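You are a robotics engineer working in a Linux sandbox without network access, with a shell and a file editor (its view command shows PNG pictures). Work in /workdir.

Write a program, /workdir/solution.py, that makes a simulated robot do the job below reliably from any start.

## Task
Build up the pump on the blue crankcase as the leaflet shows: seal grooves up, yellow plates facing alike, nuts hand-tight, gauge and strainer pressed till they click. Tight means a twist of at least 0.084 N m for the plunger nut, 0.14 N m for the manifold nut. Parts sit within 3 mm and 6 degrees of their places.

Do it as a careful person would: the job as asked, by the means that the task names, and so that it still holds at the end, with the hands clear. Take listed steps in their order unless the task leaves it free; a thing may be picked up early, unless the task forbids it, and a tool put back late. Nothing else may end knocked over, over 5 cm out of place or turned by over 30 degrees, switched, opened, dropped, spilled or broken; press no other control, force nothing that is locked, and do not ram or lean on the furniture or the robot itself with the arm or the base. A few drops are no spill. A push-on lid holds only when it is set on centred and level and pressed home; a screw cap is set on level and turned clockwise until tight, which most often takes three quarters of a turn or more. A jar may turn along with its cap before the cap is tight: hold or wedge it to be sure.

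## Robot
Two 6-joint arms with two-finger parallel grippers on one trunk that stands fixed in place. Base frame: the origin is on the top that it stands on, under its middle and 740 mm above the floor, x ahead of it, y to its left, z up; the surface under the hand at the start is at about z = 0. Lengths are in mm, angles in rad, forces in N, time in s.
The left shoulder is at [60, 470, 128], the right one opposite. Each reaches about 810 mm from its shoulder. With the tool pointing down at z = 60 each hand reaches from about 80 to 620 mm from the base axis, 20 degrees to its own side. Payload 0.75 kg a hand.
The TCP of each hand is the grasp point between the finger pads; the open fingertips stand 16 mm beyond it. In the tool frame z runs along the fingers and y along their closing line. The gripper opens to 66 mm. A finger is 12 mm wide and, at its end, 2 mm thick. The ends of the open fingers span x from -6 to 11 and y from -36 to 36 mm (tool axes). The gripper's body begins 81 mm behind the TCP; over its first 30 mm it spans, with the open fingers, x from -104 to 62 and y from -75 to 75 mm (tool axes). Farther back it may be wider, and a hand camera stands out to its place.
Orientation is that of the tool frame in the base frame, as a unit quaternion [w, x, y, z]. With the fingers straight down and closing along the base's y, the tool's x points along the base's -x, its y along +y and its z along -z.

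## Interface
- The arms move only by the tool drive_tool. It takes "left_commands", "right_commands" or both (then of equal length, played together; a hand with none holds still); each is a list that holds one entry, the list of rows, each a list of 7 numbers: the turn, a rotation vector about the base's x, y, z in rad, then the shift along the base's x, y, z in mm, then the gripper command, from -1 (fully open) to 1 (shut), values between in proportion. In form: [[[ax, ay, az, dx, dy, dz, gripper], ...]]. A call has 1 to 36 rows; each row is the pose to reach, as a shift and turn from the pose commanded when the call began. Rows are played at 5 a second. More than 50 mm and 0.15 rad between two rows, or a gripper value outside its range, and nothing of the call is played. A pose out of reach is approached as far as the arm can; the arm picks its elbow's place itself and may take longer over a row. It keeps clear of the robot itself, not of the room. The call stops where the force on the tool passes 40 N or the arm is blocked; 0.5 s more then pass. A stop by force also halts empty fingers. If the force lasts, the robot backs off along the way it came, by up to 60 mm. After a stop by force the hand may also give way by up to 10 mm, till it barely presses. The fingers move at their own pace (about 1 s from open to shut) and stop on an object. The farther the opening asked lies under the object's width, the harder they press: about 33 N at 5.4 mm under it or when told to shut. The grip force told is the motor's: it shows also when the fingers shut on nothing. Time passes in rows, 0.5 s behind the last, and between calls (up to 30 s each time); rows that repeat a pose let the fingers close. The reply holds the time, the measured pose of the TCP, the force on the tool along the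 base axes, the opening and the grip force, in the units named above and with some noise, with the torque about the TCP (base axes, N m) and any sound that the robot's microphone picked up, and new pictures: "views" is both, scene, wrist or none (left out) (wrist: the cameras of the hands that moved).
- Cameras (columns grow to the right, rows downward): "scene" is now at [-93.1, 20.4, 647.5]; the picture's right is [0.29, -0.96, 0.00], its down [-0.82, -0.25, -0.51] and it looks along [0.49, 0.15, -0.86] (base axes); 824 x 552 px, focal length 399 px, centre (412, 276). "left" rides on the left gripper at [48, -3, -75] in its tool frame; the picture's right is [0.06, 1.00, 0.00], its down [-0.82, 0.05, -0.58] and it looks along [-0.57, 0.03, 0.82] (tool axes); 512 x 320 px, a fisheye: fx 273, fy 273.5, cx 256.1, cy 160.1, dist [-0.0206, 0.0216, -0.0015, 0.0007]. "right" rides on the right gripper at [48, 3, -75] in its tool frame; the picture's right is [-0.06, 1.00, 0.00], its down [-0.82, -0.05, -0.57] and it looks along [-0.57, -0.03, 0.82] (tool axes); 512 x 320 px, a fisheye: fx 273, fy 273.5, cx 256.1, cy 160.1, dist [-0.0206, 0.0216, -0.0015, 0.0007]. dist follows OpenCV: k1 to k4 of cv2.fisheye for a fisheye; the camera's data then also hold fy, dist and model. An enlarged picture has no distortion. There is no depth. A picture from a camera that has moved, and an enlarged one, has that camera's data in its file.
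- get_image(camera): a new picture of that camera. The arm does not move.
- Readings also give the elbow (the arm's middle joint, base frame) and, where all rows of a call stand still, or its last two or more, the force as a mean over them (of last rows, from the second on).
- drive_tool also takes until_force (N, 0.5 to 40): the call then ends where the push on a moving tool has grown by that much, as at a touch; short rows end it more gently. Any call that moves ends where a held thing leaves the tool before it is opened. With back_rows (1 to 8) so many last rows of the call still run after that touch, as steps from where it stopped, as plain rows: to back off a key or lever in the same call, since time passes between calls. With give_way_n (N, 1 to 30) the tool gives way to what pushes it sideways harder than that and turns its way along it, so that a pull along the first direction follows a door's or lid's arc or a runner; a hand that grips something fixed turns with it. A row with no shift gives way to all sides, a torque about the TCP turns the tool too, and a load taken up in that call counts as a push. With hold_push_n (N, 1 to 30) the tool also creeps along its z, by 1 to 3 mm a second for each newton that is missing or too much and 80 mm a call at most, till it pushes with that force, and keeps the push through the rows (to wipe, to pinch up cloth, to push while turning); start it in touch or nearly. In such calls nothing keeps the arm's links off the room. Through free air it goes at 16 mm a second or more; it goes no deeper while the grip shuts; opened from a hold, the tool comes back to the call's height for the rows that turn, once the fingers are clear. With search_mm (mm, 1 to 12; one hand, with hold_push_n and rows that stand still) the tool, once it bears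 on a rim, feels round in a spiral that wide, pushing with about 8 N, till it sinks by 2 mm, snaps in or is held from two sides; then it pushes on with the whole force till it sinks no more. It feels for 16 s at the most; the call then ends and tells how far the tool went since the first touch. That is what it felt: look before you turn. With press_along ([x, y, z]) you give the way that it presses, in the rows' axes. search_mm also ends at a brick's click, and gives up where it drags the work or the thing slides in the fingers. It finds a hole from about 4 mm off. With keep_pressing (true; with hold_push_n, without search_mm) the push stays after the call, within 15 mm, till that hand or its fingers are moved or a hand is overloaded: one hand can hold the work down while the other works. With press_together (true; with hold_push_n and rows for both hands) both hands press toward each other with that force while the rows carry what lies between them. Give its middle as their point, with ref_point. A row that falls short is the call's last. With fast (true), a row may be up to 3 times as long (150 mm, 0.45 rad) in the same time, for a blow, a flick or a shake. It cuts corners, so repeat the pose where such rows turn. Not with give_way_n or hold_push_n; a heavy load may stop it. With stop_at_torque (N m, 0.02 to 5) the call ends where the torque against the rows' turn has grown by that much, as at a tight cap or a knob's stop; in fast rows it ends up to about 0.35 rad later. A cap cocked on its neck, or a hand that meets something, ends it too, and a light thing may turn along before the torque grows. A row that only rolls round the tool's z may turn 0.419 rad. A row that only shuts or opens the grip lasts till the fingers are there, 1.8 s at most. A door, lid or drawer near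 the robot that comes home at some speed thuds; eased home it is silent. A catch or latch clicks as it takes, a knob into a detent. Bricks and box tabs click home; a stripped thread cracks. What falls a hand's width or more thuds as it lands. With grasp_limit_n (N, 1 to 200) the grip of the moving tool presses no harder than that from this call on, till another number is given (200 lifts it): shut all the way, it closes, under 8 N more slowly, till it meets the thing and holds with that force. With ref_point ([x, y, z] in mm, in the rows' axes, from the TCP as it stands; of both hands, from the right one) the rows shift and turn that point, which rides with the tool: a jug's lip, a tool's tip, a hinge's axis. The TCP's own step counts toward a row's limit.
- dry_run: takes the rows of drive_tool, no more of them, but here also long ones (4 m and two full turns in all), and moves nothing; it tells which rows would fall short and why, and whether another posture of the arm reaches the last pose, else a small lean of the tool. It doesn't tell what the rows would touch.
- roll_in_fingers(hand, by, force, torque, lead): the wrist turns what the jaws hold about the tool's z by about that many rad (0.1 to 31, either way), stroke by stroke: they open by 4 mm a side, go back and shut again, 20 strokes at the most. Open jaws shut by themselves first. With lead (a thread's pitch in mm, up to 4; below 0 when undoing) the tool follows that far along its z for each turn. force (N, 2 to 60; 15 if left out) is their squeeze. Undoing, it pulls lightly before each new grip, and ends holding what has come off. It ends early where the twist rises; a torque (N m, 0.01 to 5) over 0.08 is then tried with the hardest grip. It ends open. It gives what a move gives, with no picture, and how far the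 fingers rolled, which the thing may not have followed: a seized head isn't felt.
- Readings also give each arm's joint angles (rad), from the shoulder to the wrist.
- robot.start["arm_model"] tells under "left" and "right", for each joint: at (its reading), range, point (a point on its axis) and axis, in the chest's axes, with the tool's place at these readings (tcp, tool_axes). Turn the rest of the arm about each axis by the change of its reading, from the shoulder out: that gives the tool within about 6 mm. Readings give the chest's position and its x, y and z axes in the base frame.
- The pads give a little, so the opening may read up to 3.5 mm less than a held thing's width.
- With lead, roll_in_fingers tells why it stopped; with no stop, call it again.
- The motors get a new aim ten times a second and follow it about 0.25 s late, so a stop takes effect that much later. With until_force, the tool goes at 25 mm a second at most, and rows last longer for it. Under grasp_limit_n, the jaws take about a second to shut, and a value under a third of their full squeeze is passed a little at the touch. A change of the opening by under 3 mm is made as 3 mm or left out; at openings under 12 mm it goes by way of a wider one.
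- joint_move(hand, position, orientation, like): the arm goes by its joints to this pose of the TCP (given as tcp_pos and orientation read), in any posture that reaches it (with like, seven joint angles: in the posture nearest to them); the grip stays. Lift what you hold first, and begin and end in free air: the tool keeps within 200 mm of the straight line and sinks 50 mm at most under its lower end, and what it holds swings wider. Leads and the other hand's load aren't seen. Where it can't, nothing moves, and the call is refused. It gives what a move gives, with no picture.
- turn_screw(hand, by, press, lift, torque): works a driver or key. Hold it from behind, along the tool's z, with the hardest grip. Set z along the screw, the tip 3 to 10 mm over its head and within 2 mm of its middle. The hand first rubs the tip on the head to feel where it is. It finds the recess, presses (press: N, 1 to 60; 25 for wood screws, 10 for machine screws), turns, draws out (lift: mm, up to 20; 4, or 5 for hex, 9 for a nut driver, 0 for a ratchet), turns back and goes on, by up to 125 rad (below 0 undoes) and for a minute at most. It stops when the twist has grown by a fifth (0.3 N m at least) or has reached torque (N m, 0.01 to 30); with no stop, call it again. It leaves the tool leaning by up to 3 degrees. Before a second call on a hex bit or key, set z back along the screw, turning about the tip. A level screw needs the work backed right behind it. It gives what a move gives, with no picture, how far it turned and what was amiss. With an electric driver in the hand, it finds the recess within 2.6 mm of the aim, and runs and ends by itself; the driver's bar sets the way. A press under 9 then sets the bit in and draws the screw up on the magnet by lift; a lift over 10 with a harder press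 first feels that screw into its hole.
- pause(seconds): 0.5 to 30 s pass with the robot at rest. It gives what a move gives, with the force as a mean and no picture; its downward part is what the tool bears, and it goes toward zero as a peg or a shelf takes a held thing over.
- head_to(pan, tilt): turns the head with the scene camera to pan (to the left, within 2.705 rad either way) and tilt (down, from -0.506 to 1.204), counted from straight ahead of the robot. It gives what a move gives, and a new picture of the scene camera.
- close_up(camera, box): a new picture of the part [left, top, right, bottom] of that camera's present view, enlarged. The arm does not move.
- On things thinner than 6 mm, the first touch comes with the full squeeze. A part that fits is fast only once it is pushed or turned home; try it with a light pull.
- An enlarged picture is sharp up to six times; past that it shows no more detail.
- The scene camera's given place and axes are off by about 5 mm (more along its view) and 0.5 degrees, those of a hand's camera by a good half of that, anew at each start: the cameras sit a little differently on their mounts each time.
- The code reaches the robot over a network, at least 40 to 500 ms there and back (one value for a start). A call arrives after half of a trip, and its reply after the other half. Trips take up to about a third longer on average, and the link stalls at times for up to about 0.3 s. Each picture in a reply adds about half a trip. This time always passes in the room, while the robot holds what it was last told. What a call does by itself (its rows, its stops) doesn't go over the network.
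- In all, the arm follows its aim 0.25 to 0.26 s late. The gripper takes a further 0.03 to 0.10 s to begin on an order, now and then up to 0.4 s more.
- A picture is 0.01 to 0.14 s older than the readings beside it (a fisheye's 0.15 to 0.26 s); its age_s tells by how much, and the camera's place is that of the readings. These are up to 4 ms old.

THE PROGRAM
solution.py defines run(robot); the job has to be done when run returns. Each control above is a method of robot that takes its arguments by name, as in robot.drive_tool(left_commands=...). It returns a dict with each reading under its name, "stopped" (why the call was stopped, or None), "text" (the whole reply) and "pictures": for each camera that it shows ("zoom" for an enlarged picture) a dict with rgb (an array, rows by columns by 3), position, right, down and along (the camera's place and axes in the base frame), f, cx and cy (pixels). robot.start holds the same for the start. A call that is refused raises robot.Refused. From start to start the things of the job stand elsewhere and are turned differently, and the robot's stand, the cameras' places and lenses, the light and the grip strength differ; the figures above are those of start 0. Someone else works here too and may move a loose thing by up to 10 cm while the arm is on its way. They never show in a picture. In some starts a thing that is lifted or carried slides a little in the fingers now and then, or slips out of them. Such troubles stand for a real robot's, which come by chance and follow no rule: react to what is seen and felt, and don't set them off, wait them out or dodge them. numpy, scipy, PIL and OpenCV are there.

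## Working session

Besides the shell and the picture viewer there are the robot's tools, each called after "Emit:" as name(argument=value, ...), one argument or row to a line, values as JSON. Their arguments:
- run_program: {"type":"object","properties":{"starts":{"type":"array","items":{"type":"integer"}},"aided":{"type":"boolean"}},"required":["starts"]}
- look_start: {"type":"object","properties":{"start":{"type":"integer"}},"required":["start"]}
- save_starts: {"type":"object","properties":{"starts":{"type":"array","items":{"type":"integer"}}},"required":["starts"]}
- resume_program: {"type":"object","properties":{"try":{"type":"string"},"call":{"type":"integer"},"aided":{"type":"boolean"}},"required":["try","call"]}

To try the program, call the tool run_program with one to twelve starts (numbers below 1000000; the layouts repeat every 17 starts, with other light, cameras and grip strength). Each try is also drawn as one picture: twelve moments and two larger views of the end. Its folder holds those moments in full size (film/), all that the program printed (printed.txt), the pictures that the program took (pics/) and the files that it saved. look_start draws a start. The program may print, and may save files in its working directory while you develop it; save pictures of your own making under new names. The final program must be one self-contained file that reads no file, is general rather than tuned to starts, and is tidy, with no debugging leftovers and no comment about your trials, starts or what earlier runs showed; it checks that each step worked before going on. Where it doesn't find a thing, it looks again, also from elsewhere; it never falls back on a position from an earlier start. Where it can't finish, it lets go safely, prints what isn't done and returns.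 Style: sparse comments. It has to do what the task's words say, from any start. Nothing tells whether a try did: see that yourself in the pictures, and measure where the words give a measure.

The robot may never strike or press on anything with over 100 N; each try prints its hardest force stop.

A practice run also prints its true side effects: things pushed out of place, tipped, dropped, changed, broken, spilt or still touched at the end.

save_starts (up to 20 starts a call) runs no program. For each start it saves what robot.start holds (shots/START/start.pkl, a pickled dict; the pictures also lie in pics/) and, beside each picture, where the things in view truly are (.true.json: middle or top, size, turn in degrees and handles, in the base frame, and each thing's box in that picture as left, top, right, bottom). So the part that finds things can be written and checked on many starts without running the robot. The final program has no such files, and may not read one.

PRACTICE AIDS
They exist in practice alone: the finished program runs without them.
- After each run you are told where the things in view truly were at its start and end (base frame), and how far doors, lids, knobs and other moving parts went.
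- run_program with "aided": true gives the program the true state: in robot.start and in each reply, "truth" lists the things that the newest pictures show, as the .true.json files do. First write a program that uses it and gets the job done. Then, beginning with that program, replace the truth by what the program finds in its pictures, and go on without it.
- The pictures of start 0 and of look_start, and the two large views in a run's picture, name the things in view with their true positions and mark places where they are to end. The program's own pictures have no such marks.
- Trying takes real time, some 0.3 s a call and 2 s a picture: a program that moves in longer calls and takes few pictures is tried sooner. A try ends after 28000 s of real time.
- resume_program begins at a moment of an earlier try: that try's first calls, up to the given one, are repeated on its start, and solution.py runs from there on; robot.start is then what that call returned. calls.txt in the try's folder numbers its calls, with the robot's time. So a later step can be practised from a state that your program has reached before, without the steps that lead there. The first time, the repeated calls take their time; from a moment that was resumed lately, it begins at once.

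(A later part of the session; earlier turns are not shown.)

```bash
cd /workdir; cat dev/p3_arm.py dev/p4_bench.py
```

```text
# ---------------------------------------------------------------- arms

UPPER_ARM, ELBOW_OFFSET, FOREARM, HAND = 305.85, 0.19596, 300.0, 199.8
JOINT_LOW = vec(-3.0, -1.75, 0.42, -2.6, 0.25, -2.93)
JOINT_HIGH = vec(3.0, 1.17, 3.0, 2.6, 2.12, 2.93)
JOINT_STIFFNESS = vec(50, 135, 170, 65, 80, 17) * 1000   # N mm / rad
JOINT_STICTION = vec(5.5, 9.5, 6, 1.9, 2.3, 5) / 1000    # how far a joint trails its aim
JOINT_JITTER = vec(2.2, 2.5, 2.5, 1.2, 1.5, 2) / 1000    # the scatter that moving a joint adds
TIP = 16.0
WIDEST = 66.0
# One finger's cross-sections from tip to root: z, x from, x to, y from, y to (y outward from its pad).
FINGER = ((16.2, -1.5, 8.5, 0, 2.5), (-17, -13.5, 15.5, 3, 17), (-31, -18, 19, 4, 22), (-48, -25, 29, 6, 27), (-67, -25, 29, 6, 27))


def finger_corners(width, side, sections):
    return np.array([(x, side * (width / 2 + y), z) for z, x0, x1, y0, y1 in sections for x in (x0, x1) for y in (y0, y1)])


def box_points(low, high, gap=6):
    axes = [np.linspace(a, b, int(np.ceil((b - a) / gap)) + 1) for a, b in zip(low, high)]
    grid = np.stack(np.meshgrid(*axes), -1).reshape(-1, 3)
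    return grid[((grid == low) | (grid == high)).any(1)]


def finger_points(width):
    points = []
    for z in np.arange(TIP, -67, -4):
        x0, x1, y0, y1 = (np.interp(-z, [-s[0] for s in FINGER], [s[k] for s in FINGER]) for k in (1, 2, 3, 4))
        points += [(x, side * (width / 2 + y), z) for side in (-1, 1) for x in np.linspace(x0, x1, 5) for y in (y0, y1)]
    return np.array(points)


# The rail, the body, the camera, the bracket opposite it, and the wrist.
HAND_POINTS = np.vstack([
    box_points((-16, -75, -95), (21, 75, -67)), box_points((-32, -40, -110), (32, 40, -67), 9),
    box_points((30, -12, -100), (63, 12, -70)), box_points((-104, -26, -135), (-32, 26, -83), 9),
    box_points((-40, -40, -230), (40, 40, -110), 20)])
# What the robot keeps away from the foot of its arm.
HAND_BODY = np.vstack([box_points((-30, -75, -95), (30, 75, -67), 30), box_points((-10, -30, -60), (10, 30, TIP), 40)])


def finger_edges(width):
    shape = Shape()
    for side in (-1, 1):
        def at(x, y, z):
            return x, side * (width / 2 + y), z
        shape.line(at(8.7, 2.93, 14.57), at(12.46, 11.01, -4), 1.0)
        shape.line(at(7.8, -0.08, 16.18), at(-0.6, -0.1, 16.18), 0.7)
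        shape.line(at(-1.6, -0.05, 15.4), at(-8.63, 1.92, -4), 1.0)
    return shape


class Arm:
    """One arm: its kinematics, their calibration by the hand camera, and moves that allow for stiction."""

    def __init__(self, link, name):
        self.link, self.name = link, name
        self.sign = -1 if name == "left" else 1
        self.shoulder = vec(60, -470 * self.sign, 128)
        s = -self.sign
        axes = np.array([[0.0594 * s, 0.9982, 0.0009 * s], [-0.8168, 0.0491 * s, -0.5748], [-0.5738, 0.0334 * s, 0.8183]])
        self.mount = picture_pose(dict(position=(47.55, -2.82 * s, -74.97), right=axes[0], down=axes[1], along=axes[2]))
        self.lens = link.robot.start["pictures"][name]
        # Joint zeros, joint flex, camera mount (shift, turn), shoulder place.
        self.errors = np.zeros(19)
        self.doubt = np.diag(np.r_[[0.025] * 6, [0.003] * 2, [0.006] * 2, [2.5] * 3, [0.005] * 3, 6, 6, 3] ** 2)
        self.grip = -1.0
        self.read()
        self.aim = self.q.copy()

    # Kinematics as the readings have them.

    def forward(self, q):
        swing = rot_z(self.sign * q[0])
        forearm = swing @ rot_y(q[1] + q[2])
        R = forearm @ rot_z(self.sign * q[3]) @ rot_y(q[4]) @ rot_z(self.sign * q[5])
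        wrist = self.shoulder + swing @ rot_y(q[1] + ELBOW_OFFSET)[:, 2] * UPPER_ARM + forearm[:, 2] * FOREARM
        return frame(wrist + R[:, 2] * HAND, R)

    def inverse(self, T):
        """Joint angles for a pose; out of reach, those of the stretched arm."""
        w = T[:3, 3] - T[:3, 2] * HAND - self.shoulder
        bend = np.arccos(np.clip((w @ w - UPPER_ARM ** 2 - FOREARM ** 2) / (2 * UPPER_ARM * FOREARM), -1, 1))
        lean = np.arctan2(np.hypot(w[0], w[1]), w[2])
        lean -= np.arctan2(FOREARM * np.sin(bend), UPPER_ARM + FOREARM * np.cos(bend))
        swing = np.arctan2(w[1], w[0])
        M = (rot_z(swing) @ rot_y(lean + bend)).T @ T[:3, :3]
        return vec(self.sign * swing, lean - ELBOW_OFFSET, bend + ELBOW_OFFSET, self.sign * np.arctan2(M[1, 2], M[0, 2]),
                   np.arccos(np.clip(M[2, 2], -1, 1)), self.sign * np.arctan2(M[2, 1], -M[2, 0]))

    def jacobian(self, q):
        T = self.forward(q)
        moved = [self.forward(q + 1e-5 * e) for e in np.eye(6)]
        return np.array([np.r_[M[:3, 3] - T[:3, 3], turn_of(M[:3, :3] @ T[:3, :3].T)] for M in moved]).T / 1e-5

    # Kinematics with the errors found so far.

    def slip(self, q, errors):
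        forearm = rot_y(q[1] + q[2])
        wrist = forearm @ rot_z(self.sign * q[3])
        moment = np.cross((wrist @ rot_y(q[4]))[:, 2], -0.9 * UP)
        elbow = moment[1] + 4.7 * np.sin(q[1] + q[2])
        load = vec(elbow + 8.2 * np.sin(q[1] + ELBOW_OFFSET), elbow, self.sign * moment @ forearm[:, 2], moment @ wrist[:, 1])
        return errors[:6] + np.r_[0, errors[6:10] * load, 0]

    def tool(self, q=None, errors=None):
        q, errors = self.q if q is None else q, self.errors if errors is None else errors
        return shifted(self.forward(q + self.slip(q, errors)), errors[16:])

    def camera(self, q=None, errors=None):
        errors = self.errors if errors is None else errors
        return self.tool(q, errors) @ shifted(self.mount, errors[10:13]) @ frame(R=turn(errors[13:16]))

    def joints(self, T):
        q = self.inverse(shifted(T, -self.errors[16:]))
        return q - self.slip(q - self.slip(q, self.errors), self.errors)

    def reaches(self, T, spare=0.0):
        q = self.joints(T)
        body = carry(self.forward(q), HAND_BODY)
        near_base = (np.linalg.norm(body[:, :2] - self.shoulder[:2], axis=1) < 113) & (body[:, 2] < 175)
        return bool(np.all(q > JOINT_LOW + spare) and np.all(q < JOINT_HIGH - spare) and not near_base.any())

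    def learn(self, predict, seen, information, floor):
        """Kalman update from a thing's pose in the camera; predict gives that pose for a set of errors."""
        noise = np.linalg.inv(information + 1e-4 * np.eye(6)) + np.diag(np.array(floor, float) ** 2)
        errors = self.errors
        for _ in range(2):
            miss = nudge_of(inv(seen) @ predict(errors))
            H = np.array([nudge_of(inv(seen) @ predict(errors + 1e-5 * e)) - miss for e in np.eye(19)]).T / 1e-5
            gain = self.doubt @ H.T @ np.linalg.inv(H @ self.doubt @ H.T + noise)
            errors = self.errors + gain @ (H @ (errors - self.errors) - miss)
        self.errors, self.doubt = errors, self.doubt - gain @ H @ self.doubt

    # Readings.

    def reading(self, what):
        return self.link.reply[f"{self.name}_{what}"]

    def read(self):
        """Joint angles, refined by the finer reading of the tool's pose."""
        q = np.delete(np.array(self.reading("joint angles"), float), 2)
        w, x, y, z = self.reading("orientation")
        T, weight = self.forward(q), vec(10, 10, 10, 1000, 1000, 1000)
        miss = np.r_[self.reading("tcp_pos") - T[:3, 3], turn_of(Rotation.from_quat([x, y, z, w]).as_matrix() @ T[:3, :3].T)]
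        A = np.vstack([self.jacobian(q) * weight[:, None], 1000 * np.eye(6)])
        self.q = q + np.linalg.lstsq(A, np.r_[miss * weight, np.zeros(6)], rcond=None)[0]
        self.width = float(self.reading("gripper_width"))

    def look(self, point, radius):
        """An enlarged hand picture that holds the ball of this radius round the point."""
        x, y, z = carry(inv(self.camera()), point)
        off_axis = np.arctan2(np.hypot(x, y), z)
        u, v = vec(self.lens["cx"], self.lens["cy"]) + self.lens["f"] * off_axis * unit(vec(x, y))
        rows, columns = self.lens["rgb"].shape[:2]
        half = np.clip(self.lens["f"] * np.arctan2(radius, norm((x, y, z))) + max(0, -v), 42, 215)
        u, v = np.clip(u, half, columns - half), np.clip(v, 4, rows - 4)
        box = [int(u - half), int(v - 4), int(u + half), int(v + 4)]
        picture = self.link.robot.close_up(camera=self.name, box=box)["pictures"]["zoom"]
        q = self.inverse(picture_pose(picture) @ inv(self.mount))
        view = View(picture, self.camera(q))
        view.q, view.tool = q, self.tool(q)
        return view

    def learn_mount(self, view):
        """Learns where the camera sits from the empty fingers in its picture."""
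        fit = view.locate(finger_edges(self.width), view.tool, 8, (3, 3, 3, 0.004, 0.004, 0.004))
        if fit.share > 0.7:
            self.learn(lambda errors: inv(self.camera(view.q, errors)) @ self.tool(view.q, errors),
                       inv(view.pose) @ fit.pose, fit.information, (0.3, 0.3, 0.3, 0.01, 0.01, 0.01))

    def mask_fingers(self, view, width=None):
        for side in (-1, 1):
            for k in range(3):
                corners = finger_corners(self.width if width is None else width, side, FINGER[k:k + 2])
                view.cover(carry(view.tool, corners), margin=int(3 + view.f / 150))

    # Motion.

    def play(self, aims, grips=None, **options):
        """Plays joint aims as rows of drive_tool. Returns why it was stopped, if it was."""
        grips = [self.grip] * len(aims) if grips is None else grips
        while aims:
            start, rows = self.forward(self.aim), []
            for aim, grip in zip(aims[:36], grips):
                T = self.forward(aim)
                w = turn_of(T[:3, :3] @ start[:3, :3].T)
                rows.append([*map(float, w), *map(float, T[:3, 3] - start[:3, 3]), float(grip)])
                if norm(w) > 2.8:
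                    break
            self.link.call("drive_tool", **{f"{self.name}_commands": [rows]}, views="none", **options)
            self.aim, self.grip = aims[len(rows) - 1], grips[len(rows) - 1]
            aims, grips = aims[len(rows):], grips[len(rows):]
            short = "out of reach" in self.link.reply.get("text", "")
            if self.link.reply.get("stopped") or short:
                self.aim = self.q.copy()
                return self.link.reply.get("stopped") or "out of reach"
        return None

    def bearing(self, point):
        return float(np.arctan2(point[1] - self.shoulder[1], point[0] - self.shoulder[0]))

    def leant(self, T, spare=0.05):
        """The pose, with the hand leant toward the shoulder as far as it takes to reach it; else None."""
        axis = rot_z(self.bearing(T[:3, 3]))[:, 1]
        for lean in np.arange(0, 1.2, 0.06):
            for sign in (-1, 1):
                pose = frame(T[:3, 3], turn(sign * lean * axis) @ T[:3, :3])
                if self.reaches(pose, spare):
                    return pose
        return None

    def path(self, start, goal, pace):
        """Joint angles along an arc round the shoulder; the wrist rolls the way its joint allows."""
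        first, last = self.joints(start), self.joints(goal)
        ways = [self.bearing(T[:3, 3]) for T in (start, goal)]
        a, b = (frame(R=rot_z(-way)) @ shifted(T, -self.shoulder) for way, T in zip(ways, (start, goal)))
        swing = turn_of(turn_onto(a[:3, 2], b[:3, 2]))
        count = max(norm(goal[:3, 3] - start[:3, 3]) / pace, np.abs(last - first).max() / 0.1, 1)
        count = int(np.ceil(1.3 * count + 1 if pace > 10 else count))
        shares = np.arange(1, count + 1) / count
        path = []
        for t in shares - (pace > 10) * 0.6 * np.sin(2 * np.pi * shares) / (2 * np.pi):
            T = frame(a[:3, 3] + t * (b[:3, 3] - a[:3, 3]), turn(t * swing) @ a[:3, :3])
            q = self.joints(frame(self.shoulder, rot_z(ways[0] + t * (ways[1] - ways[0]))) @ T)
            path.append(np.r_[q[:5], first[5] + t * (last[5] - first[5])])
        return path

    def spaced(self, aims):
        """Adds rows in between wherever two aims lie too far apart for one row."""
        out, last = [], self.aim
        for aim in aims:
            step = nudge_of(inv(self.forward(last)) @ self.forward(aim))
            count = int(max(norm(step[:3]) / 45, norm(step[3:]) / 0.135, np.abs(aim - last).max() / 0.2)) + 1
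            out += [last + (aim - last) * k / count for k in range(1, count + 1)]
            last = aim
        return out

    def move(self, *goals, pace=32.0, rest=0, free=True, **options):
        """Moves through poses. With free, nothing is touched and the joints' lag is learnt."""
        path, start, before = [], self.tool(), self.q.copy()
        for goal in goals:
            path += self.path(start, goal, pace)
            start = goal
        aims, way, last = [], np.zeros(6), before.copy()
        for q, ahead in zip(path, path[2:] + path[-1:] * 2):
            moving = np.abs(ahead - last) > 0.0015
            way, last = np.where(moving, np.sign(ahead - last), way), np.where(moving, q, last)
            aims.append(q + way * JOINT_STICTION)
        stopped = self.play(self.spaced(aims) + aims[-1:] * rest, **options)
        if free and not stopped:
            self.learn_lag(before, way, np.abs(path[-1] - before) > 0.03)
        return stopped

    def learn_lag(self, before, way, slid=False):
        """Puts each joint's aim where its lag shows it to be: the true aim can't be read."""
        slid = slid | ((self.q - before) * way > 0.0012)
        error = self.q + way * JOINT_STICTION - self.aim
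        trailing = self.aim + np.where(np.abs(error) > 0.006, 0.85, 0.4) * error
        stuck = np.clip(self.aim, self.q - 0.75 * JOINT_STICTION, self.q + 0.75 * JOINT_STICTION)
        self.aim = np.where(slid, trailing, stuck)

    def miss(self, goal, point):
        """The shift of a point of the tool, and the turn, that are left to the goal."""
        T = self.tool()
        return np.r_[carry(goal, point) - carry(T, point), turn_of(goal[:3, :3] @ T[:3, :3].T)]

    def lever(self, point):
        J = self.jacobian(self.q)
        J[:3] += np.cross(J[3:].T, self.tool()[:3, :3] @ point).T
        return J

    def inch(self, goal, point, leeway, free=True):
        """A small step toward the goal, by those joints that make it with the least jitter."""
        leeway = leeway * (1, 1, 0.8, 0.6, 0.6, 0.6)
        J, miss = self.lever(point) / leeway[:, None], self.miss(goal, point) / leeway
        best, least = None, np.inf
        for chosen in list(itertools.product((0, 1), repeat=6))[1:]:
            step = np.linalg.lstsq(J * chosen, miss, rcond=None)[0] * chosen
            cost = norm(J @ step - miss) ** 2 + norm(J * chosen * JOINT_JITTER) ** 2
            if cost < least:
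                best, least = step, cost
        before, way = self.q.copy(), np.sign(best)
        stopped = self.play(self.spaced([self.q + best + way * JOINT_STICTION]) + [self.q + best + way * JOINT_STICTION])
        if free and not stopped:
            self.learn_lag(before, way)
        return stopped

    def settle(self, goal, point, leeway, tries=8):
        """Inches till a point of the tool is within the leeway: level, in height, in tilt and in yaw."""
        leeway = np.repeat(leeway, (2, 1, 2, 1))
        for k in range(tries + 1):
            miss = self.miss(goal, point) / leeway
            if max(norm(miss[:2]), abs(miss[2]), norm(miss[3:5]), abs(miss[5])) < 1 + 0.12 * max(0, k - 2):
                say("    settled", k, miss * leeway * (1, 1, 1, 1e3, 1e3, 1e3))  #DBG
                return True
            if k == tries or self.inch(goal, point, leeway):
                say("    NOT settled", k, miss * leeway * (1, 1, 1, 1e3, 1e3, 1e3))  #DBG
                return False

    def lower(self, goal, point, leeway):
        """Inches down, pushing with a few newtons at most. Returns the height left to go."""
        leeway, stalled = np.repeat(leeway, (2, 1, 2, 1)), 0
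        left = -self.miss(goal, point)[2]
        while left > 0.8 and stalled < 3:
            step = min(left, 3) + 2.5 * stalled
            if self.inch(shifted(goal, (left - step) * UP), point, leeway, free=False):
                stalled = 3
            before, left = left, -self.miss(goal, point)[2]
            stalled = stalled + 1 if before - left < 0.5 else 0
            say("    lower", self.miss(goal, point)[:3], self.reading("wrist_force"))  #DBG
        return left

    def strain(self, force, point):
        """How far the aims must lead the joints for a point of the tool to push down with this force."""
        torque = self.lever(point)[2] * -force
        return torque / JOINT_STIFFNESS + np.clip(torque / JOINT_STIFFNESS, -0.5 * JOINT_STICTION, 0.5 * JOINT_STICTION)

    def press(self, force, point):
        """Pushes down with about this force, then rests. Tells whether something clicked."""
        lead = self.strain(force, point)
        count = int(force / 2.5) + 1
        self.play([self.q + lead * k / count for k in range(1, count + 1)] + [self.q + lead] * 3)
        clicked = self.link.heard("click")
        say("    press", force, self.reading("wrist_force"), self.tool()[:3, 3], clicked)  #DBG
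        self.play(self.spaced([self.q.copy()]))
        return clicked or self.link.heard("click")

    def jaws(self, width, rows=1, **options):
        """Works the fingers, with the arm at rest where it is."""
        aims = self.spaced([self.q.copy()]) + [self.q.copy()] * rows
        self.play(aims, [self.grip] * (len(aims) - rows) + [np.clip(1 - 2 * width / WIDEST, -1, 1)] * rows, **options)


class Link:
    """The robot, its latest readings and its two arms."""

    def __init__(self, robot):
        self.robot, self.reply = robot, robot.start
        self.arms = [Arm(self, "left"), Arm(self, "right")]

    def call(self, control, **arguments):
        self.reply = getattr(self.robot, control)(**arguments)
        for arm in self.arms:
            arm.read()
        return self.reply

    def heard(self, sound):
        return any(sound in line for line in self.reply.get("text", "").lower().splitlines() if "sound" in line)


# ---------------------------------------------------------------- the bench

def robot_shape():
    shape = Shape().post(56, 0, 66)
    for x in (0, -20, -40, -60, -80):
        shape.post(32, 0, 400, (x, 0))
    for y in (-470, 470):
        shape.post(112, 0, 24, (60, y)).post(72, 0, 170, (60, y)).block((-150, y - 55, 0), (0, y + 55, 80))
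    return shape


def solids(shape, pose):
    """For each solid of a shape, the corners of its foot and of its top."""
    circle = np.c_[np.cos(np.arange(16) * np.pi / 8), np.sin(np.arange(16) * np.pi / 8)]
    outlines = [(circle * r + (x, y), z0, z1) for x, y, r, z0, z1, _ in shape.posts]
    outlines += [(np.array([(a[0], b[1]) for a in (low, high) for b in (low, high)]), low[2], high[2])
                 for low, high in shape.blocks]
    return [carry(pose, [(x, y, z) for x, y in outline for z in (z0, z1)]) for outline, z0, z1 in outlines]


class Relief:
    """The height of what stands on each cell of the table."""
    LOW, SIZE, CELL, LAYER, CEILING = vec(-160, -800), (470, 800), 2.0, 4.0, 244.0

    def __init__(self, heights):
        self.heights, self.distances = heights, {}

    @classmethod
    def cells(cls, points):
        return np.round((points[..., :2] - cls.LOW) / cls.CELL).astype(np.int32)

    def plus(self, things):
        """With these shapes, each at its pose, standing on it too."""
        heights = self.heights.copy()
        for corners in sorted((c for shape, pose in things for c in solids(shape, pose)), key=lambda c: c[:, 2].max()):
            cv2.fillConvexPoly(heights, cv2.convexHull(self.cells(corners)), float(corners[:, 2].max()))
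        return Relief(np.maximum(heights, self.heights))

    def clearance(self, points):
        """The least level distance from these points to anything that stands higher than they are."""
        if points[:, 2].min() < 0:
            return -100.0
        columns, rows = np.clip(self.cells(points), 0, np.array(self.SIZE) - 1).T
        layers = np.clip(points[:, 2] / self.LAYER, 0, self.CEILING / self.LAYER).astype(int)
        least = np.inf
        for layer in np.unique(layers):
            if layer not in self.distances:
                free = (self.heights <= layer * self.LAYER).astype(np.uint8)
                level = cv2.distanceTransform(free, cv2.DIST_L2, 5) - cv2.distanceTransform(1 - free, cv2.DIST_L2, 3)
                self.distances[layer] = np.clip(level * self.CELL - 1, -100, 100).astype(np.int8)
            chosen = layers == layer
            least = min(least, self.distances[layer][rows[chosen], columns[chosen]].min())
        return float(least)

    def room(self, arm, T, width, headroom=0.0, load=None, floor=0.0):
        """The clearance of the hand, the forearm and the load at this pose; the fingers may come down to floor."""
        fingers = finger_points(width) if load is None else np.vstack([finger_points(width), load])
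        q = arm.joints(T)
        back = -rot_z(arm.sign * q[0]) @ rot_y(q[1] + q[2])[:, 2]
        forearm = carry(T, (0, 0, -HAND)) + np.arange(0, 150, 15)[:, None] * back - 35 * UP
        fingers = np.maximum(carry(T, fingers) - headroom * UP, (-np.inf, -np.inf, floor + self.LAYER if floor else 0))
        return self.clearance(np.vstack([fingers, np.vstack([carry(T, HAND_POINTS) - 6 * UP, forearm]) - headroom * UP]))


class Bench:
    """What the head camera knows of the table, in a frame in which the crankcase stands level at z = 0."""

    def __init__(self, link):
        self.link = link
        self.correction = np.eye(4)
        self.wide = self.pump = None

    def overview(self):
        picture = self.link.robot.get_image(camera="scene")["pictures"]["scene"]
        self.wide = View(picture, self.correction @ picture_pose(picture))
        return self.wide

    def zoom(self, point, scale):
        """An enlarged head picture round the point, with about this many pixels to the mm."""
        size = vec(*self.wide.rgb.shape[1::-1])
        half = size / 2 * np.clip(self.wide.f / (scale * norm(point - self.wide.eye)), 1 / 6, 1)
        middle = np.clip(self.wide.project(point), half, size - half)
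        box = [int(v) for v in np.r_[middle - half, middle + half]]
        picture = self.link.robot.close_up(camera="scene", box=box)["pictures"]["zoom"]
        return View(picture, self.correction @ picture_pose(picture))

    def find_crankcase(self):
        for pan in (0.12, 0.6, -0.4):
            self.link.call("head_to", pan=pan, tilt=1.0)
            view, shape = self.overview(), crankcase_shape()
            blue = view.from_above(blueness(view.image), (100, -500), (110, 250), 40, 4) > 0.02
            blue = cv2.blur(blue.astype(np.float32), (12, 40))
            row, column = np.unravel_index(blue.argmax(), blue.shape)
            guess = vec(130 + 4 * column, -500 + 4 * row, 0)
            view, spread = self.zoom(guess + 60 * UP, 2.2), (8, 8, 5, 0.007, 0.007, 0.1)
            for yaws in (np.arange(-0.2, 0.21, 0.1), np.arange(-1.6, 1.6, 0.08)):
                fits = [view.fit(shape, view.search(shape, frame(guess, rot_z(yaw)), 60), spread, reaches=(12, 8, 5, 3, 2))
                        for yaw in yaws]
                best = max(fits, key=lambda fit: fit.count)
                if best.share > 0.55:
                    return self.level(view, best.pose)
        raise Trouble("the crankcase was not found")

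    def level(self, view, pose):
        self.correction = frame(view.eye, turn_onto(pose[:3, 2], UP)) @ frame(-view.eye)
        self.correction = shifted(self.correction, -UP * (self.correction @ pose)[2, 3])
        self.pump = self.correction @ pose
        self.overview()

    def map_strangers(self, things):
        """A relief of all but these things: each cell as high as the head camera's outlines allow."""
        view = self.overview()
        table = np.zeros_like(view.open)
        corners = carry(self.pump, [(x, y, 0) for x in (-220, 200) for y in (-280, 280)])
        cv2.fillConvexPoly(table, cv2.convexHull(view.project(corners).astype(np.int32)), 1)
        tints = view.tints(table)
        taken = unlike_wood(tints).astype(np.uint8)
        count, labels, boxes, _ = cv2.connectedComponentsWithStats((tints[..., 1] > 0.075).astype(np.uint8))
        for label in range(1, count):
            length = np.hypot(*boxes[label, 2:4])
            if length > 0.2 * view.f and boxes[label, 4] < 0.035 * view.f * length:
                taken[cv2.dilate((labels == label).astype(np.uint8), np.ones((3, 3))) > 0] = 0
        _, labels, boxes, _ = cv2.connectedComponentsWithStats(1 - cv2.morphologyEx(taken, cv2.MORPH_CLOSE, np.ones((3, 3))))
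        taken = ((labels == 0) | (boxes[labels, 4] < 60)).astype(np.uint8)
        for shape, pose in things:
            for corners in solids(shape, pose):
                view.cover(corners, margin=2)
        taken *= view.open > 0
        standing, heights = 1, 0
        for z in np.arange(0, Relief.CEILING - 4, 4.0):
            standing = standing & view.from_above(taken, Relief.LOW, Relief.SIZE, z, Relief.CELL)
            heights = heights + np.float32(4) * standing
        return Relief(heights)
```

```bash
cd /workdir; cat dev/p5_job.py dev/p6_handle.py
```

```text
# ---------------------------------------------------------------- getting about

# Tool yaw from the arm's bearing, pitch and roll of the views that calibrate an arm.
CALIBRATION_VIEWS = ((0, 0.1, 0), (1.5, 0, 0), (2.6, -0.2, 0), (0.7, 0.3, 0.3), (-0.7, 0.3, -0.3), (-1.5, 0, 0),
                     (0, -0.25, 0), (0, 0.5, 0))
FREE_SIGHT = unit(vec(-0.25, 0, 1))   # in the tool's axes, the middle of what the fingers leave of the picture


class Workshop:
    """Moves the arms about the bench, clear of what stands on it."""

    def __init__(self, robot):
        self.link = Link(robot)
        self.arms = self.link.arms
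        self.bench = Bench(self.link)
        self.strangers = None
        self.parts, self.filled = [], []
        self.calibrated, self.parked = set(), set()

    def pump_shape(self):
        shape = crankcase_shape()
        for seat in self.filled:
            shape.join(seat.kind.shape, (0, seat.y, seat.z), edges=seat.kind is MANIFOLD)
        return shape

    def things(self, without=None):
        origin = np.mean([arm.errors[16:] * (1, 1, 0) for arm in self.arms if arm in self.calibrated] or [0 * UP], axis=0)
        without = without and (without.instead or without)
        loose = [(part.kind.shape, part.pose) for part in self.parts if part is not without]
        return [(robot_shape(), frame(origin)), (self.pump_shape(), self.bench.pump)] + loose

    def relief(self, without=None):
        return self.strangers.plus(self.things(without))

    def route(self, arm, goal, width, load):
        """Up, across and down, at the least height that clears everything."""
        relief, start = self.relief(), arm.tool()
        best, most = None, -np.inf
        for height in np.r_[np.arange(max(start[2, 3], goal[2, 3]), 320, 20), 320]:
            above = [arm.leant(frame((T[0, 3], T[1, 3], height), T[:3, :3]), 0.0) for T in (start, goal)]
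            if any(T is None for T in above):
                continue
            spare = np.inf
            for q in [arm.joints(above[0])] + arm.path(*above, 20):
                T = arm.tool(q)
                from_end = min(norm(T[:2, 3] - end[:2, 3]) for end in (start, goal))
                reachable = np.all(q > JOINT_LOW - 0.02) and np.all(q < JOINT_HIGH + 0.02)
                room = relief.room(arm, T, width, min(14, 3 + from_end / 2), load) if reachable else -100
                spare = min(spare, room - min(15, 2 + from_end / 4))
            if spare > most:
                best, most = above, spare
            if spare >= 0:
                break
        if most < -14:
            raise Trouble("no clear way for the arm")
        return [T for T, end in zip(best, (start, goal)) if norm(T[:3, 3] - end[:3, 3]) > 1] + [goal]

    def travel(self, arm, goal, width=None, load=None, rest=0):
        for other in self.arms:
            if other is not arm:
                self.park(other)
        self.parked.discard(arm)
        stopped = arm.move(*self.route(arm, goal, max(arm.width, width or 0), load), rest=rest)
        if width is not None and abs(arm.width - width) > 1.5:
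            arm.jaws(width)
        return stopped

    def park(self, arm):
        if arm not in self.parked:
            goal = frame(arm.shoulder + (200, 0, 172), facing(0))
            arm.move(*(self.route(arm, goal, arm.width, None) if self.strangers else [goal]))
            self.parked.add(arm)

    def calibrate(self, arm):
        if arm in self.calibrated:
            return
        middle = carry(self.bench.pump, (0, 0, DECK))
        way, good = arm.bearing(middle), 0
        for yaw, pitch, roll in CALIBRATION_VIEWS:
            for lean in np.arange(0, 1.2, 0.1):
                R = turn(-lean * rot_z(way)[:, 1]) @ facing(way + yaw, pitch, roll)
                sight = R @ FREE_SIGHT
                T = frame(middle - 200 * sight - R @ arm.mount[:3, 3], R)
                T = shifted(T, -sight * max(0, (200 if good else 240) - T[2, 3]) / max(0.3, -sight[2]))
                if arm.reaches(T, 0.06):
                    self.travel(arm, T, WIDEST, rest=2)
                    view = arm.look(middle, 125)
                    arm.learn_mount(view)
                    good += self.sight_pump(arm, view, 50) is not None
                    break
        if good < 4:
            raise Trouble(f"the {arm.name} hand's camera did not find the crankcase")
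        self.calibrated.add(arm)

    def sight_pump(self, arm, view, radius):
        """Finds the pump in a hand's picture, learns from it, and tells where it stands for that arm."""
        view.pose, view.tool = arm.camera(view.q), arm.tool(view.q)
        arm.mask_fingers(view)
        turns = (0, 0.04, -0.04, 0.08, -0.08, 0.12, -0.12)
        fit = view.locate(self.pump_shape(), self.bench.pump, radius, (10, 10, 10, 0.1, 0.1, 0.1), turns, 0.8)
        keep("pump", view, fit=fit.pose, share=fit.share, arm=arm.name, width=arm.width)  #DBG
        if fit.share < 0.72:
            return None
        seen = inv(view.pose) @ fit.pose
        arm.learn(lambda errors: inv(arm.camera(view.q, errors)) @ self.bench.pump, seen, fit.information,
                  (0.3, 0.3, 0.3, 0.003, 0.003, 0.003))
        return arm.camera(view.q) @ seen

    def survey(self):
        for arm in self.arms:
            self.park(arm)
        self.bench.find_crankcase()
        self.strangers = self.bench.map_strangers(self.things())


# ---------------------------------------------------------------- planning a carry

GAP = 5.5   # between each open finger and the part
LYING = rot_y(np.pi / 2)
SPINS = np.arange(24) * np.pi / 12


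def spun(pose, angles):
    return [pose @ frame(R=rot_z(angle)) for angle in angles]


def corners_of(kind):
    return np.vstack(solids(kind.shape, np.eye(4)))


def lowest_tip(T, width):
    return min(carry(T, finger_corners(width, side, FINGER[:1]))[:, 2].min() for side in (-1, 1))


def resting(kind, spot, posture):
    """The poses in which a part can rest on a spot of the table."""
    if posture == 0:
        centred = frame(UP * kind.girth / 2, LYING) @ frame(-UP * kind.height / 2)
    else:
        centred = frame() if posture > 0 else frame(UP * kind.height, rot_y(np.pi))
    return [pose @ centred for pose in spun(frame((spot[0], spot[1], 0)), SPINS)]


class Plan:
    """A carry: the arm, its pose in the part's frame, and the part's poses before and after."""

    def __init__(self, arm, grip, source, target, merit):
        self.arm, self.grip, self.source, self.target, self.merit = arm, grip, source, target, merit


class Planner(Workshop):
    """Chooses arms, grips and places."""

    def rate(self, arm, T, relief, width, rise, floor=0.0):
        """How good a pose is to work at, coming from rise above it."""
        if T[2, 2] > -0.3 or not (arm.reaches(T, 0.06) and arm.reaches(shifted(T, rise * UP), 0.02)):
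            return -np.inf
        q, room = arm.joints(T), relief.room(arm, T, width, floor=floor)
        strain = 10 * max(0, 1.3 - q[2]) + 3 * max(0, abs(q[5]) - 2.2) + 3 * max(0, abs(q[3]) - 1.2)
        return min(room, 6) + 0.2 * np.clip(room, 0, 14) - strain if room > 0 else -np.inf

    def grips(self, part, leans):
        kind, up = part.kind, part.pose[2, :3]
        for lean in leans:
            for spin in (-np.pi / 2, np.pi / 2) if kind is MANIFOLD else (0,):
                hold = kind.hold if part.posture > 0 or kind is STRAINER else kind.height / 2
                grip = frame(hold * UP, facing(spin, lean)) @ frame(-vec(1 if kind.flats == 6 else 3.5, 0, TIP - 3))
                if part.posture:
                    grip = shifted(grip, up * max(0, 2.2 - lowest_tip(part.level_pose() @ grip, kind.width)))
                yield grip, lean

    def best_source(self, arm, part, grip, relief, near=None):
        kind = part.kind
        count = 1 if kind is MANIFOLD else 2 if part.posture == 0 else kind.flats or 24
        rated = []
        for pose in spun(part.level_pose(), np.arange(count) * 2 * np.pi / count):
            T = pose @ grip
            merit = self.rate(arm, T, relief, min(WIDEST, kind.width + 2 * GAP), 45)
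            rated.append((merit - (0 if near is None else 2 * np.abs(arm.joints(T) - near).max()), pose))
        return max(rated, key=lambda pair: pair[0])

    def plan(self, part, targets, leans, rise, floor=0.0):
        """The best way to take the part to one of these poses, or None."""
        relief, best = self.relief(part), None
        for arm in self.arms:
            for grip, lean in self.grips(part, leans):
                cost = 9 * abs(lean - leans[0]) + 2 * (arm not in self.calibrated)
                if best and best.merit > 17.6 - cost:
                    continue
                merit, source = self.best_source(arm, part, grip, relief)
                if merit > -np.inf:
                    merits = [self.rate(arm, target @ grip, relief, part.kind.width + 9, rise, floor) for target in targets]
                    merit += max(merits) - cost
                    if merit > (best.merit if best else -np.inf):
                        best = Plan(arm, grip, source, targets[np.argmax(merits)], merit)
        return best

    def plan_to_seat(self, part, seat):
        kind = part.kind
        if part.posture < 0 or (part.posture == 0 and kind.flats):
            return None
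        leans = [lean for lean in (0, 0.2, -0.2, 0.4, -0.4, -0.6, 0.6, -0.8) if abs(lean) <= kind.lean]
        targets = spun(self.bench.pump @ seat.pose, [0] if kind is MANIFOLD else SPINS)
        return self.plan(part, targets, leans if part.posture else (-0.9, -0.75, -1.05, -1.2), seat.entry - seat.z + 12, seat.floor)

    def plan_to_table(self, part, seat):
        """A carry to a free spot from which the part can go on to its seat."""
        kind, relief = part.kind, self.relief(part)
        posture = 0 if part.posture < 0 or kind is STRAINER else 1
        leans = {(1, 1): (0, 0.2, -0.2, 0.4, -0.4, -0.6, 0.6, -0.8), (0, 0): (-1.57, -1.3, -1.0, -1.85),
                 (0, 1): (-0.8, -0.65, -0.95), (1, 0): (-0.8, -0.65, -0.95), (-1, 0): (-2.35, 2.35)}[part.posture, posture]
        spots = [vec(x, y, 1) for x in range(120, 461, 15) for y in range(-240, 241, 15)]
        spots.sort(key=lambda spot: np.hypot(spot[0] - 165, 0.5 * spot[1]))
        tried = []
        for spot in spots:
            if len(tried) == 12 or any(norm(spot - other) < 40 for other in tried):
                continue
            targets = [pose for pose in resting(kind, spot, posture)
                       if relief.clearance(carry(pose, corners_of(kind)) * (1, 1, 0)) > 20 and relief.clearance(spot[None]) > 30]
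            if not targets:
                continue
            tried.append(spot)
            if kind is MANIFOLD or posture == 0:
                targets = [pose for pose in targets[::2] if self.plan_to_seat(Part(kind, pose, part), seat) or part.posture < 0]
            elif not self.plan_to_seat(Part(kind, targets[0], part), seat):
                continue
            plan = self.plan(part, targets, leans, 45) if targets else None
            if plan:
                return plan
        return None


# ---------------------------------------------------------------- handling

# Leeways of a pose: level, in height, in tilt and in yaw.
ROUGH, NEAT, EXACT = vec(1.8, 3, 0.035, 0.05), vec(1.2, 0.8, 0.03, 0.04), vec(0.7, 1.5, 0.022, 0.05)
PECKS = [(0, 0), (0, 0)] + [(r * np.cos(a), r * np.sin(a)) for r in (1.0, 1.9) for a in r + np.arange(5) * 2.513]


class Lost(Trouble):
    """A part is not where it should be."""


class Handler(Planner):
    """Picks parts up and puts them down."""

    def see(self, arm, part, radius):
        """Measures a part on the table with the hand's camera."""
        kind, up = part.kind, np.abs(part.pose[2, :3])
        view = arm.look(part.middle, radius + 0.7 * kind.size)
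        arm.mask_fingers(view)
        turns = (0, 0.1, -0.1, 0.2, -0.2) if part.posture == 0 else {0: (0,), 2: (0, 0.04, -0.04), 6: (0, 0.26, -0.26, 0.52)}[kind.flats]
        fit = view.locate(kind.shape, part.level_pose(), radius, np.r_[3 - up, 0.003 + 0.2 * up], turns, 0.9, UP)
        keep("see", view, fit=fit.pose, share=fit.share, kind=kind.name, arm=arm.name, width=arm.width)  #DBG
        say("  see", kind.name, fit.pose[:3, 3], "moved", fit.pose[:3, 3] - part.pose[:3, 3], fit.share)  #DBG
        if fit.share < 0.5:
            raise Lost(f"the {kind.name} is not where it was")
        part.pose = fit.pose

    def in_hand(self, arm, kind, held):
        """Measures the held part; its pose in the tool's frame."""
        if abs(arm.width + 1.5 - kind.width) > 4:
            raise Lost(f"the {kind.name} is not in the hand")
        view = arm.look(carry(arm.tool() @ held, UP * kind.height / 2), 8 + 0.6 * kind.size)
        arm.mask_fingers(view)
        shape = kind.shape.squashed(min(1, (arm.width + 0.4) / kind.width)) if kind in (OIL_SEAL, WATER_SEAL) else kind.shape
        across = np.abs(held[1, :3])
        spread = np.r_[2 - 1.5 * across, 0.012 + 0.001 * kind.size * across]
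        fit = view.locate(shape, view.tool @ held, 5, spread, plane=(view.tool @ held)[:3, 2])
        found = inv(view.tool) @ fit.pose
        keep("held", view, fit=fit.pose, share=fit.share, kind=kind.name, arm=arm.name, width=arm.width, held=held)  #DBG
        say("  held", found[:3, 3], "change", nudge_of(inv(held) @ found) * (1, 1, 1, 57, 57, 57), fit.share, arm.width)  #DBG
        return found if fit.share > 0.35 else held

    def above(self, part, T, gap):
        top = carry(part.pose, corners_of(part.kind))[:, 2].max()
        return shifted(T, UP * (top + gap - lowest_tip(T, part.kind.width)))

    def pick(self, part, plan):
        """Takes the part off the table. Returns its pose in the tool's frame."""
        arm, kind = plan.arm, part.kind
        pad = carry(inv(plan.grip), UP * kind.hold)
        self.calibrate(arm)
        self.travel(arm, self.above(part, plan.source @ plan.grip, 25), min(WIDEST, kind.width + 2 * GAP), rest=2)
        for radius in (22, 6):
            self.see(arm, part, radius)
            merit, source = self.best_source(arm, part, plan.grip, self.relief(part), arm.q)
            if merit == -np.inf:
                raise Trouble(f"no room to grip the {kind.name}")
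            goal = source @ plan.grip
            hover = self.above(part, goal, 7)
            if radius > 6:
                turning = norm(arm.miss(goal, pad)[3:]) > 0.15
                self.travel(arm, hover, rest=2) if turning else arm.move(hover, pace=8, rest=2)
        arm.settle(hover, pad, ROUGH)
        arm.move(shifted(goal, UP), pace=4, rest=1)
        arm.settle(goal, pad, NEAT)
        held = inv(arm.tool()) @ source
        arm.jaws(0, 2, grasp_limit_n=kind.squeeze)
        say("  shut", arm.width, arm.reading("gripper_force"), arm.miss(goal, pad)[:3], self.link.reply["time"])  #DBG
        self.parts.remove(part)
        arm.move(self.above(part, goal, 20), pace=8, rest=2)
        return self.in_hand(arm, kind, shifted(held, (0, -held[1, 3], 0)))

    def let_go(self, arm, kind, top):
        arm.jaws(min(WIDEST, kind.width + 9), 2)
        T = arm.tool()
        arm.move(shifted(T, UP * (top + 8 - lowest_tip(T, arm.width))), pace=8, rest=2)

    def set_down(self, part, plan, held):
        arm, kind = plan.arm, part.kind
        part.pose = plan.target
        self.travel(arm, shifted(plan.target @ inv(held), 25 * UP), load=carry(held, corners_of(kind)), rest=2)
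        held = self.in_hand(arm, kind, held)
        goal, foot = plan.target @ inv(held), held[:3, 3]
        arm.move(shifted(goal, 5 * UP), pace=5, rest=1)
        arm.settle(shifted(goal, 4 * UP), foot, vec(3, 2, 0.015, 0.05))
        arm.lower(shifted(goal, -3 * UP), foot, ROUGH)
        say("  down", (arm.tool() @ held)[:3, 3], "target", plan.target[:3, 3])  #DBG
        part.pose = arm.tool() @ held
        self.parts.append(part)
        self.let_go(arm, kind, carry(part.pose, corners_of(kind))[:, 2].max())
        self.see(arm, part, 8)

    def find_pump(self, arm, kind=None, held=None):
        """The pump's pose as this arm's camera finds it from where it is."""
        view = arm.look(carry(arm.tool(), (15, 0, 60)), 120)
        for corners in solids(kind.shape, view.tool @ held) if kind else []:
            view.cover(corners)
        pump = self.sight_pump(arm, view, 8)
        say("  pump", None if pump is None else nudge_of(inv(self.bench.pump) @ pump) * (1, 1, 1, 57, 57, 57), LOG[-1]["share"])  #DBG
        return self.bench.pump if pump is None else pump

    def thread_on(self, seat, plan, held):
        """Brings the held part to its seat. Returns the tool's goal and the part's pose in the tool's frame."""
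        arm, kind = plan.arm, seat.kind
        way = seat.entry - seat.z
        self.travel(arm, shifted(plan.target @ inv(held), (way + 10) * UP), load=carry(held, corners_of(kind)), rest=2)
        held = self.in_hand(arm, kind, held)
        target = self.find_pump(arm, kind, held) @ inv(self.bench.pump) @ plan.target
        leeway = vec(0.7, 1.5, 0.01, 0.007) if kind is MANIFOLD else EXACT
        for peck in PECKS:
            goal, foot = shifted(target @ inv(held), (*peck, 0)), held[:3, 3]
            arm.settle(shifted(goal, (way + 2) * UP), foot, leeway)
            left = arm.lower(shifted(goal, (way - seat.bite) * UP), foot, leeway)
            say("  peck", peck, left, self.link.reply["time"])  #DBG
            if left < 1.5:
                return target @ inv(held), held
            arm.move(shifted(goal, (way + 4) * UP), pace=4, rest=1)
            held = self.in_hand(arm, kind, held)
        raise Trouble(f"the {kind.name} does not go on")

    def slide_home(self, arm, goal, foot):
        if arm.miss(goal, foot)[2] < -10:
            arm.move(shifted(goal, 5 * UP), pace=4, free=False)
        return arm.lower(shifted(goal, -2.5 * UP), foot, ROUGH) - 2.5

    def tamp(self, arm, seat, pump, width, force):
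        """Presses a ring home with the fingertips. Returns how much too high its top then is."""
        top = carry(pump, (0, seat.y, seat.z + seat.kind.height))
        tip, R = vec(3.5, 0, TIP), arm.tool()[:3, :3]
        goal = frame(top, turn_onto(R[:, 2], -UP) @ R) @ frame(-tip)
        if self.rate(arm, goal, self.relief(), width, 20, top[2]) == -np.inf:
            goal = frame(top, R) @ frame(-tip)
            goal = shifted(goal, UP * (top[2] - lowest_tip(goal, width)))
        arm.move(shifted(goal, 11 * UP), pace=5, rest=1)
        arm.settle(shifted(goal, 11 * UP), tip, vec(1.2, 2, 0.02, 0.05))
        arm.jaws(width, 2)
        arm.lower(shifted(goal, -3 * UP), tip, NEAT * (1, 2, 0.7, 1))
        say("  before tamp", -arm.miss(goal, tip)[2], arm.width)  #DBG
        arm.press(force, tip)
        say("  after tamp", -arm.miss(goal, tip)[2])  #DBG
        return -arm.miss(goal, tip)[2]

    def seated(self, arm, seat):
        """How much too high the part sits, as the hand's camera sees it; None where it isn't seen."""
        pose = self.bench.pump @ seat.pose
        view = arm.look(carry(pose, UP * seat.kind.height / 2), 20 + 0.6 * seat.kind.size)
        arm.mask_fingers(view)
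        fit = view.locate(seat.kind.shape, pose, 5, (0.7, 0.7, 4, 0.02, 0.02, 0.3))
        keep("seated", view, fit=fit.pose, share=fit.share, kind=seat.kind.name, arm=arm.name, width=arm.width, seat=(seat.y, seat.z), pump=self.bench.pump)  #DBG
        say("  seated", carry(inv(pose), fit.pose[:3, 3]), fit.share)  #DBG
```

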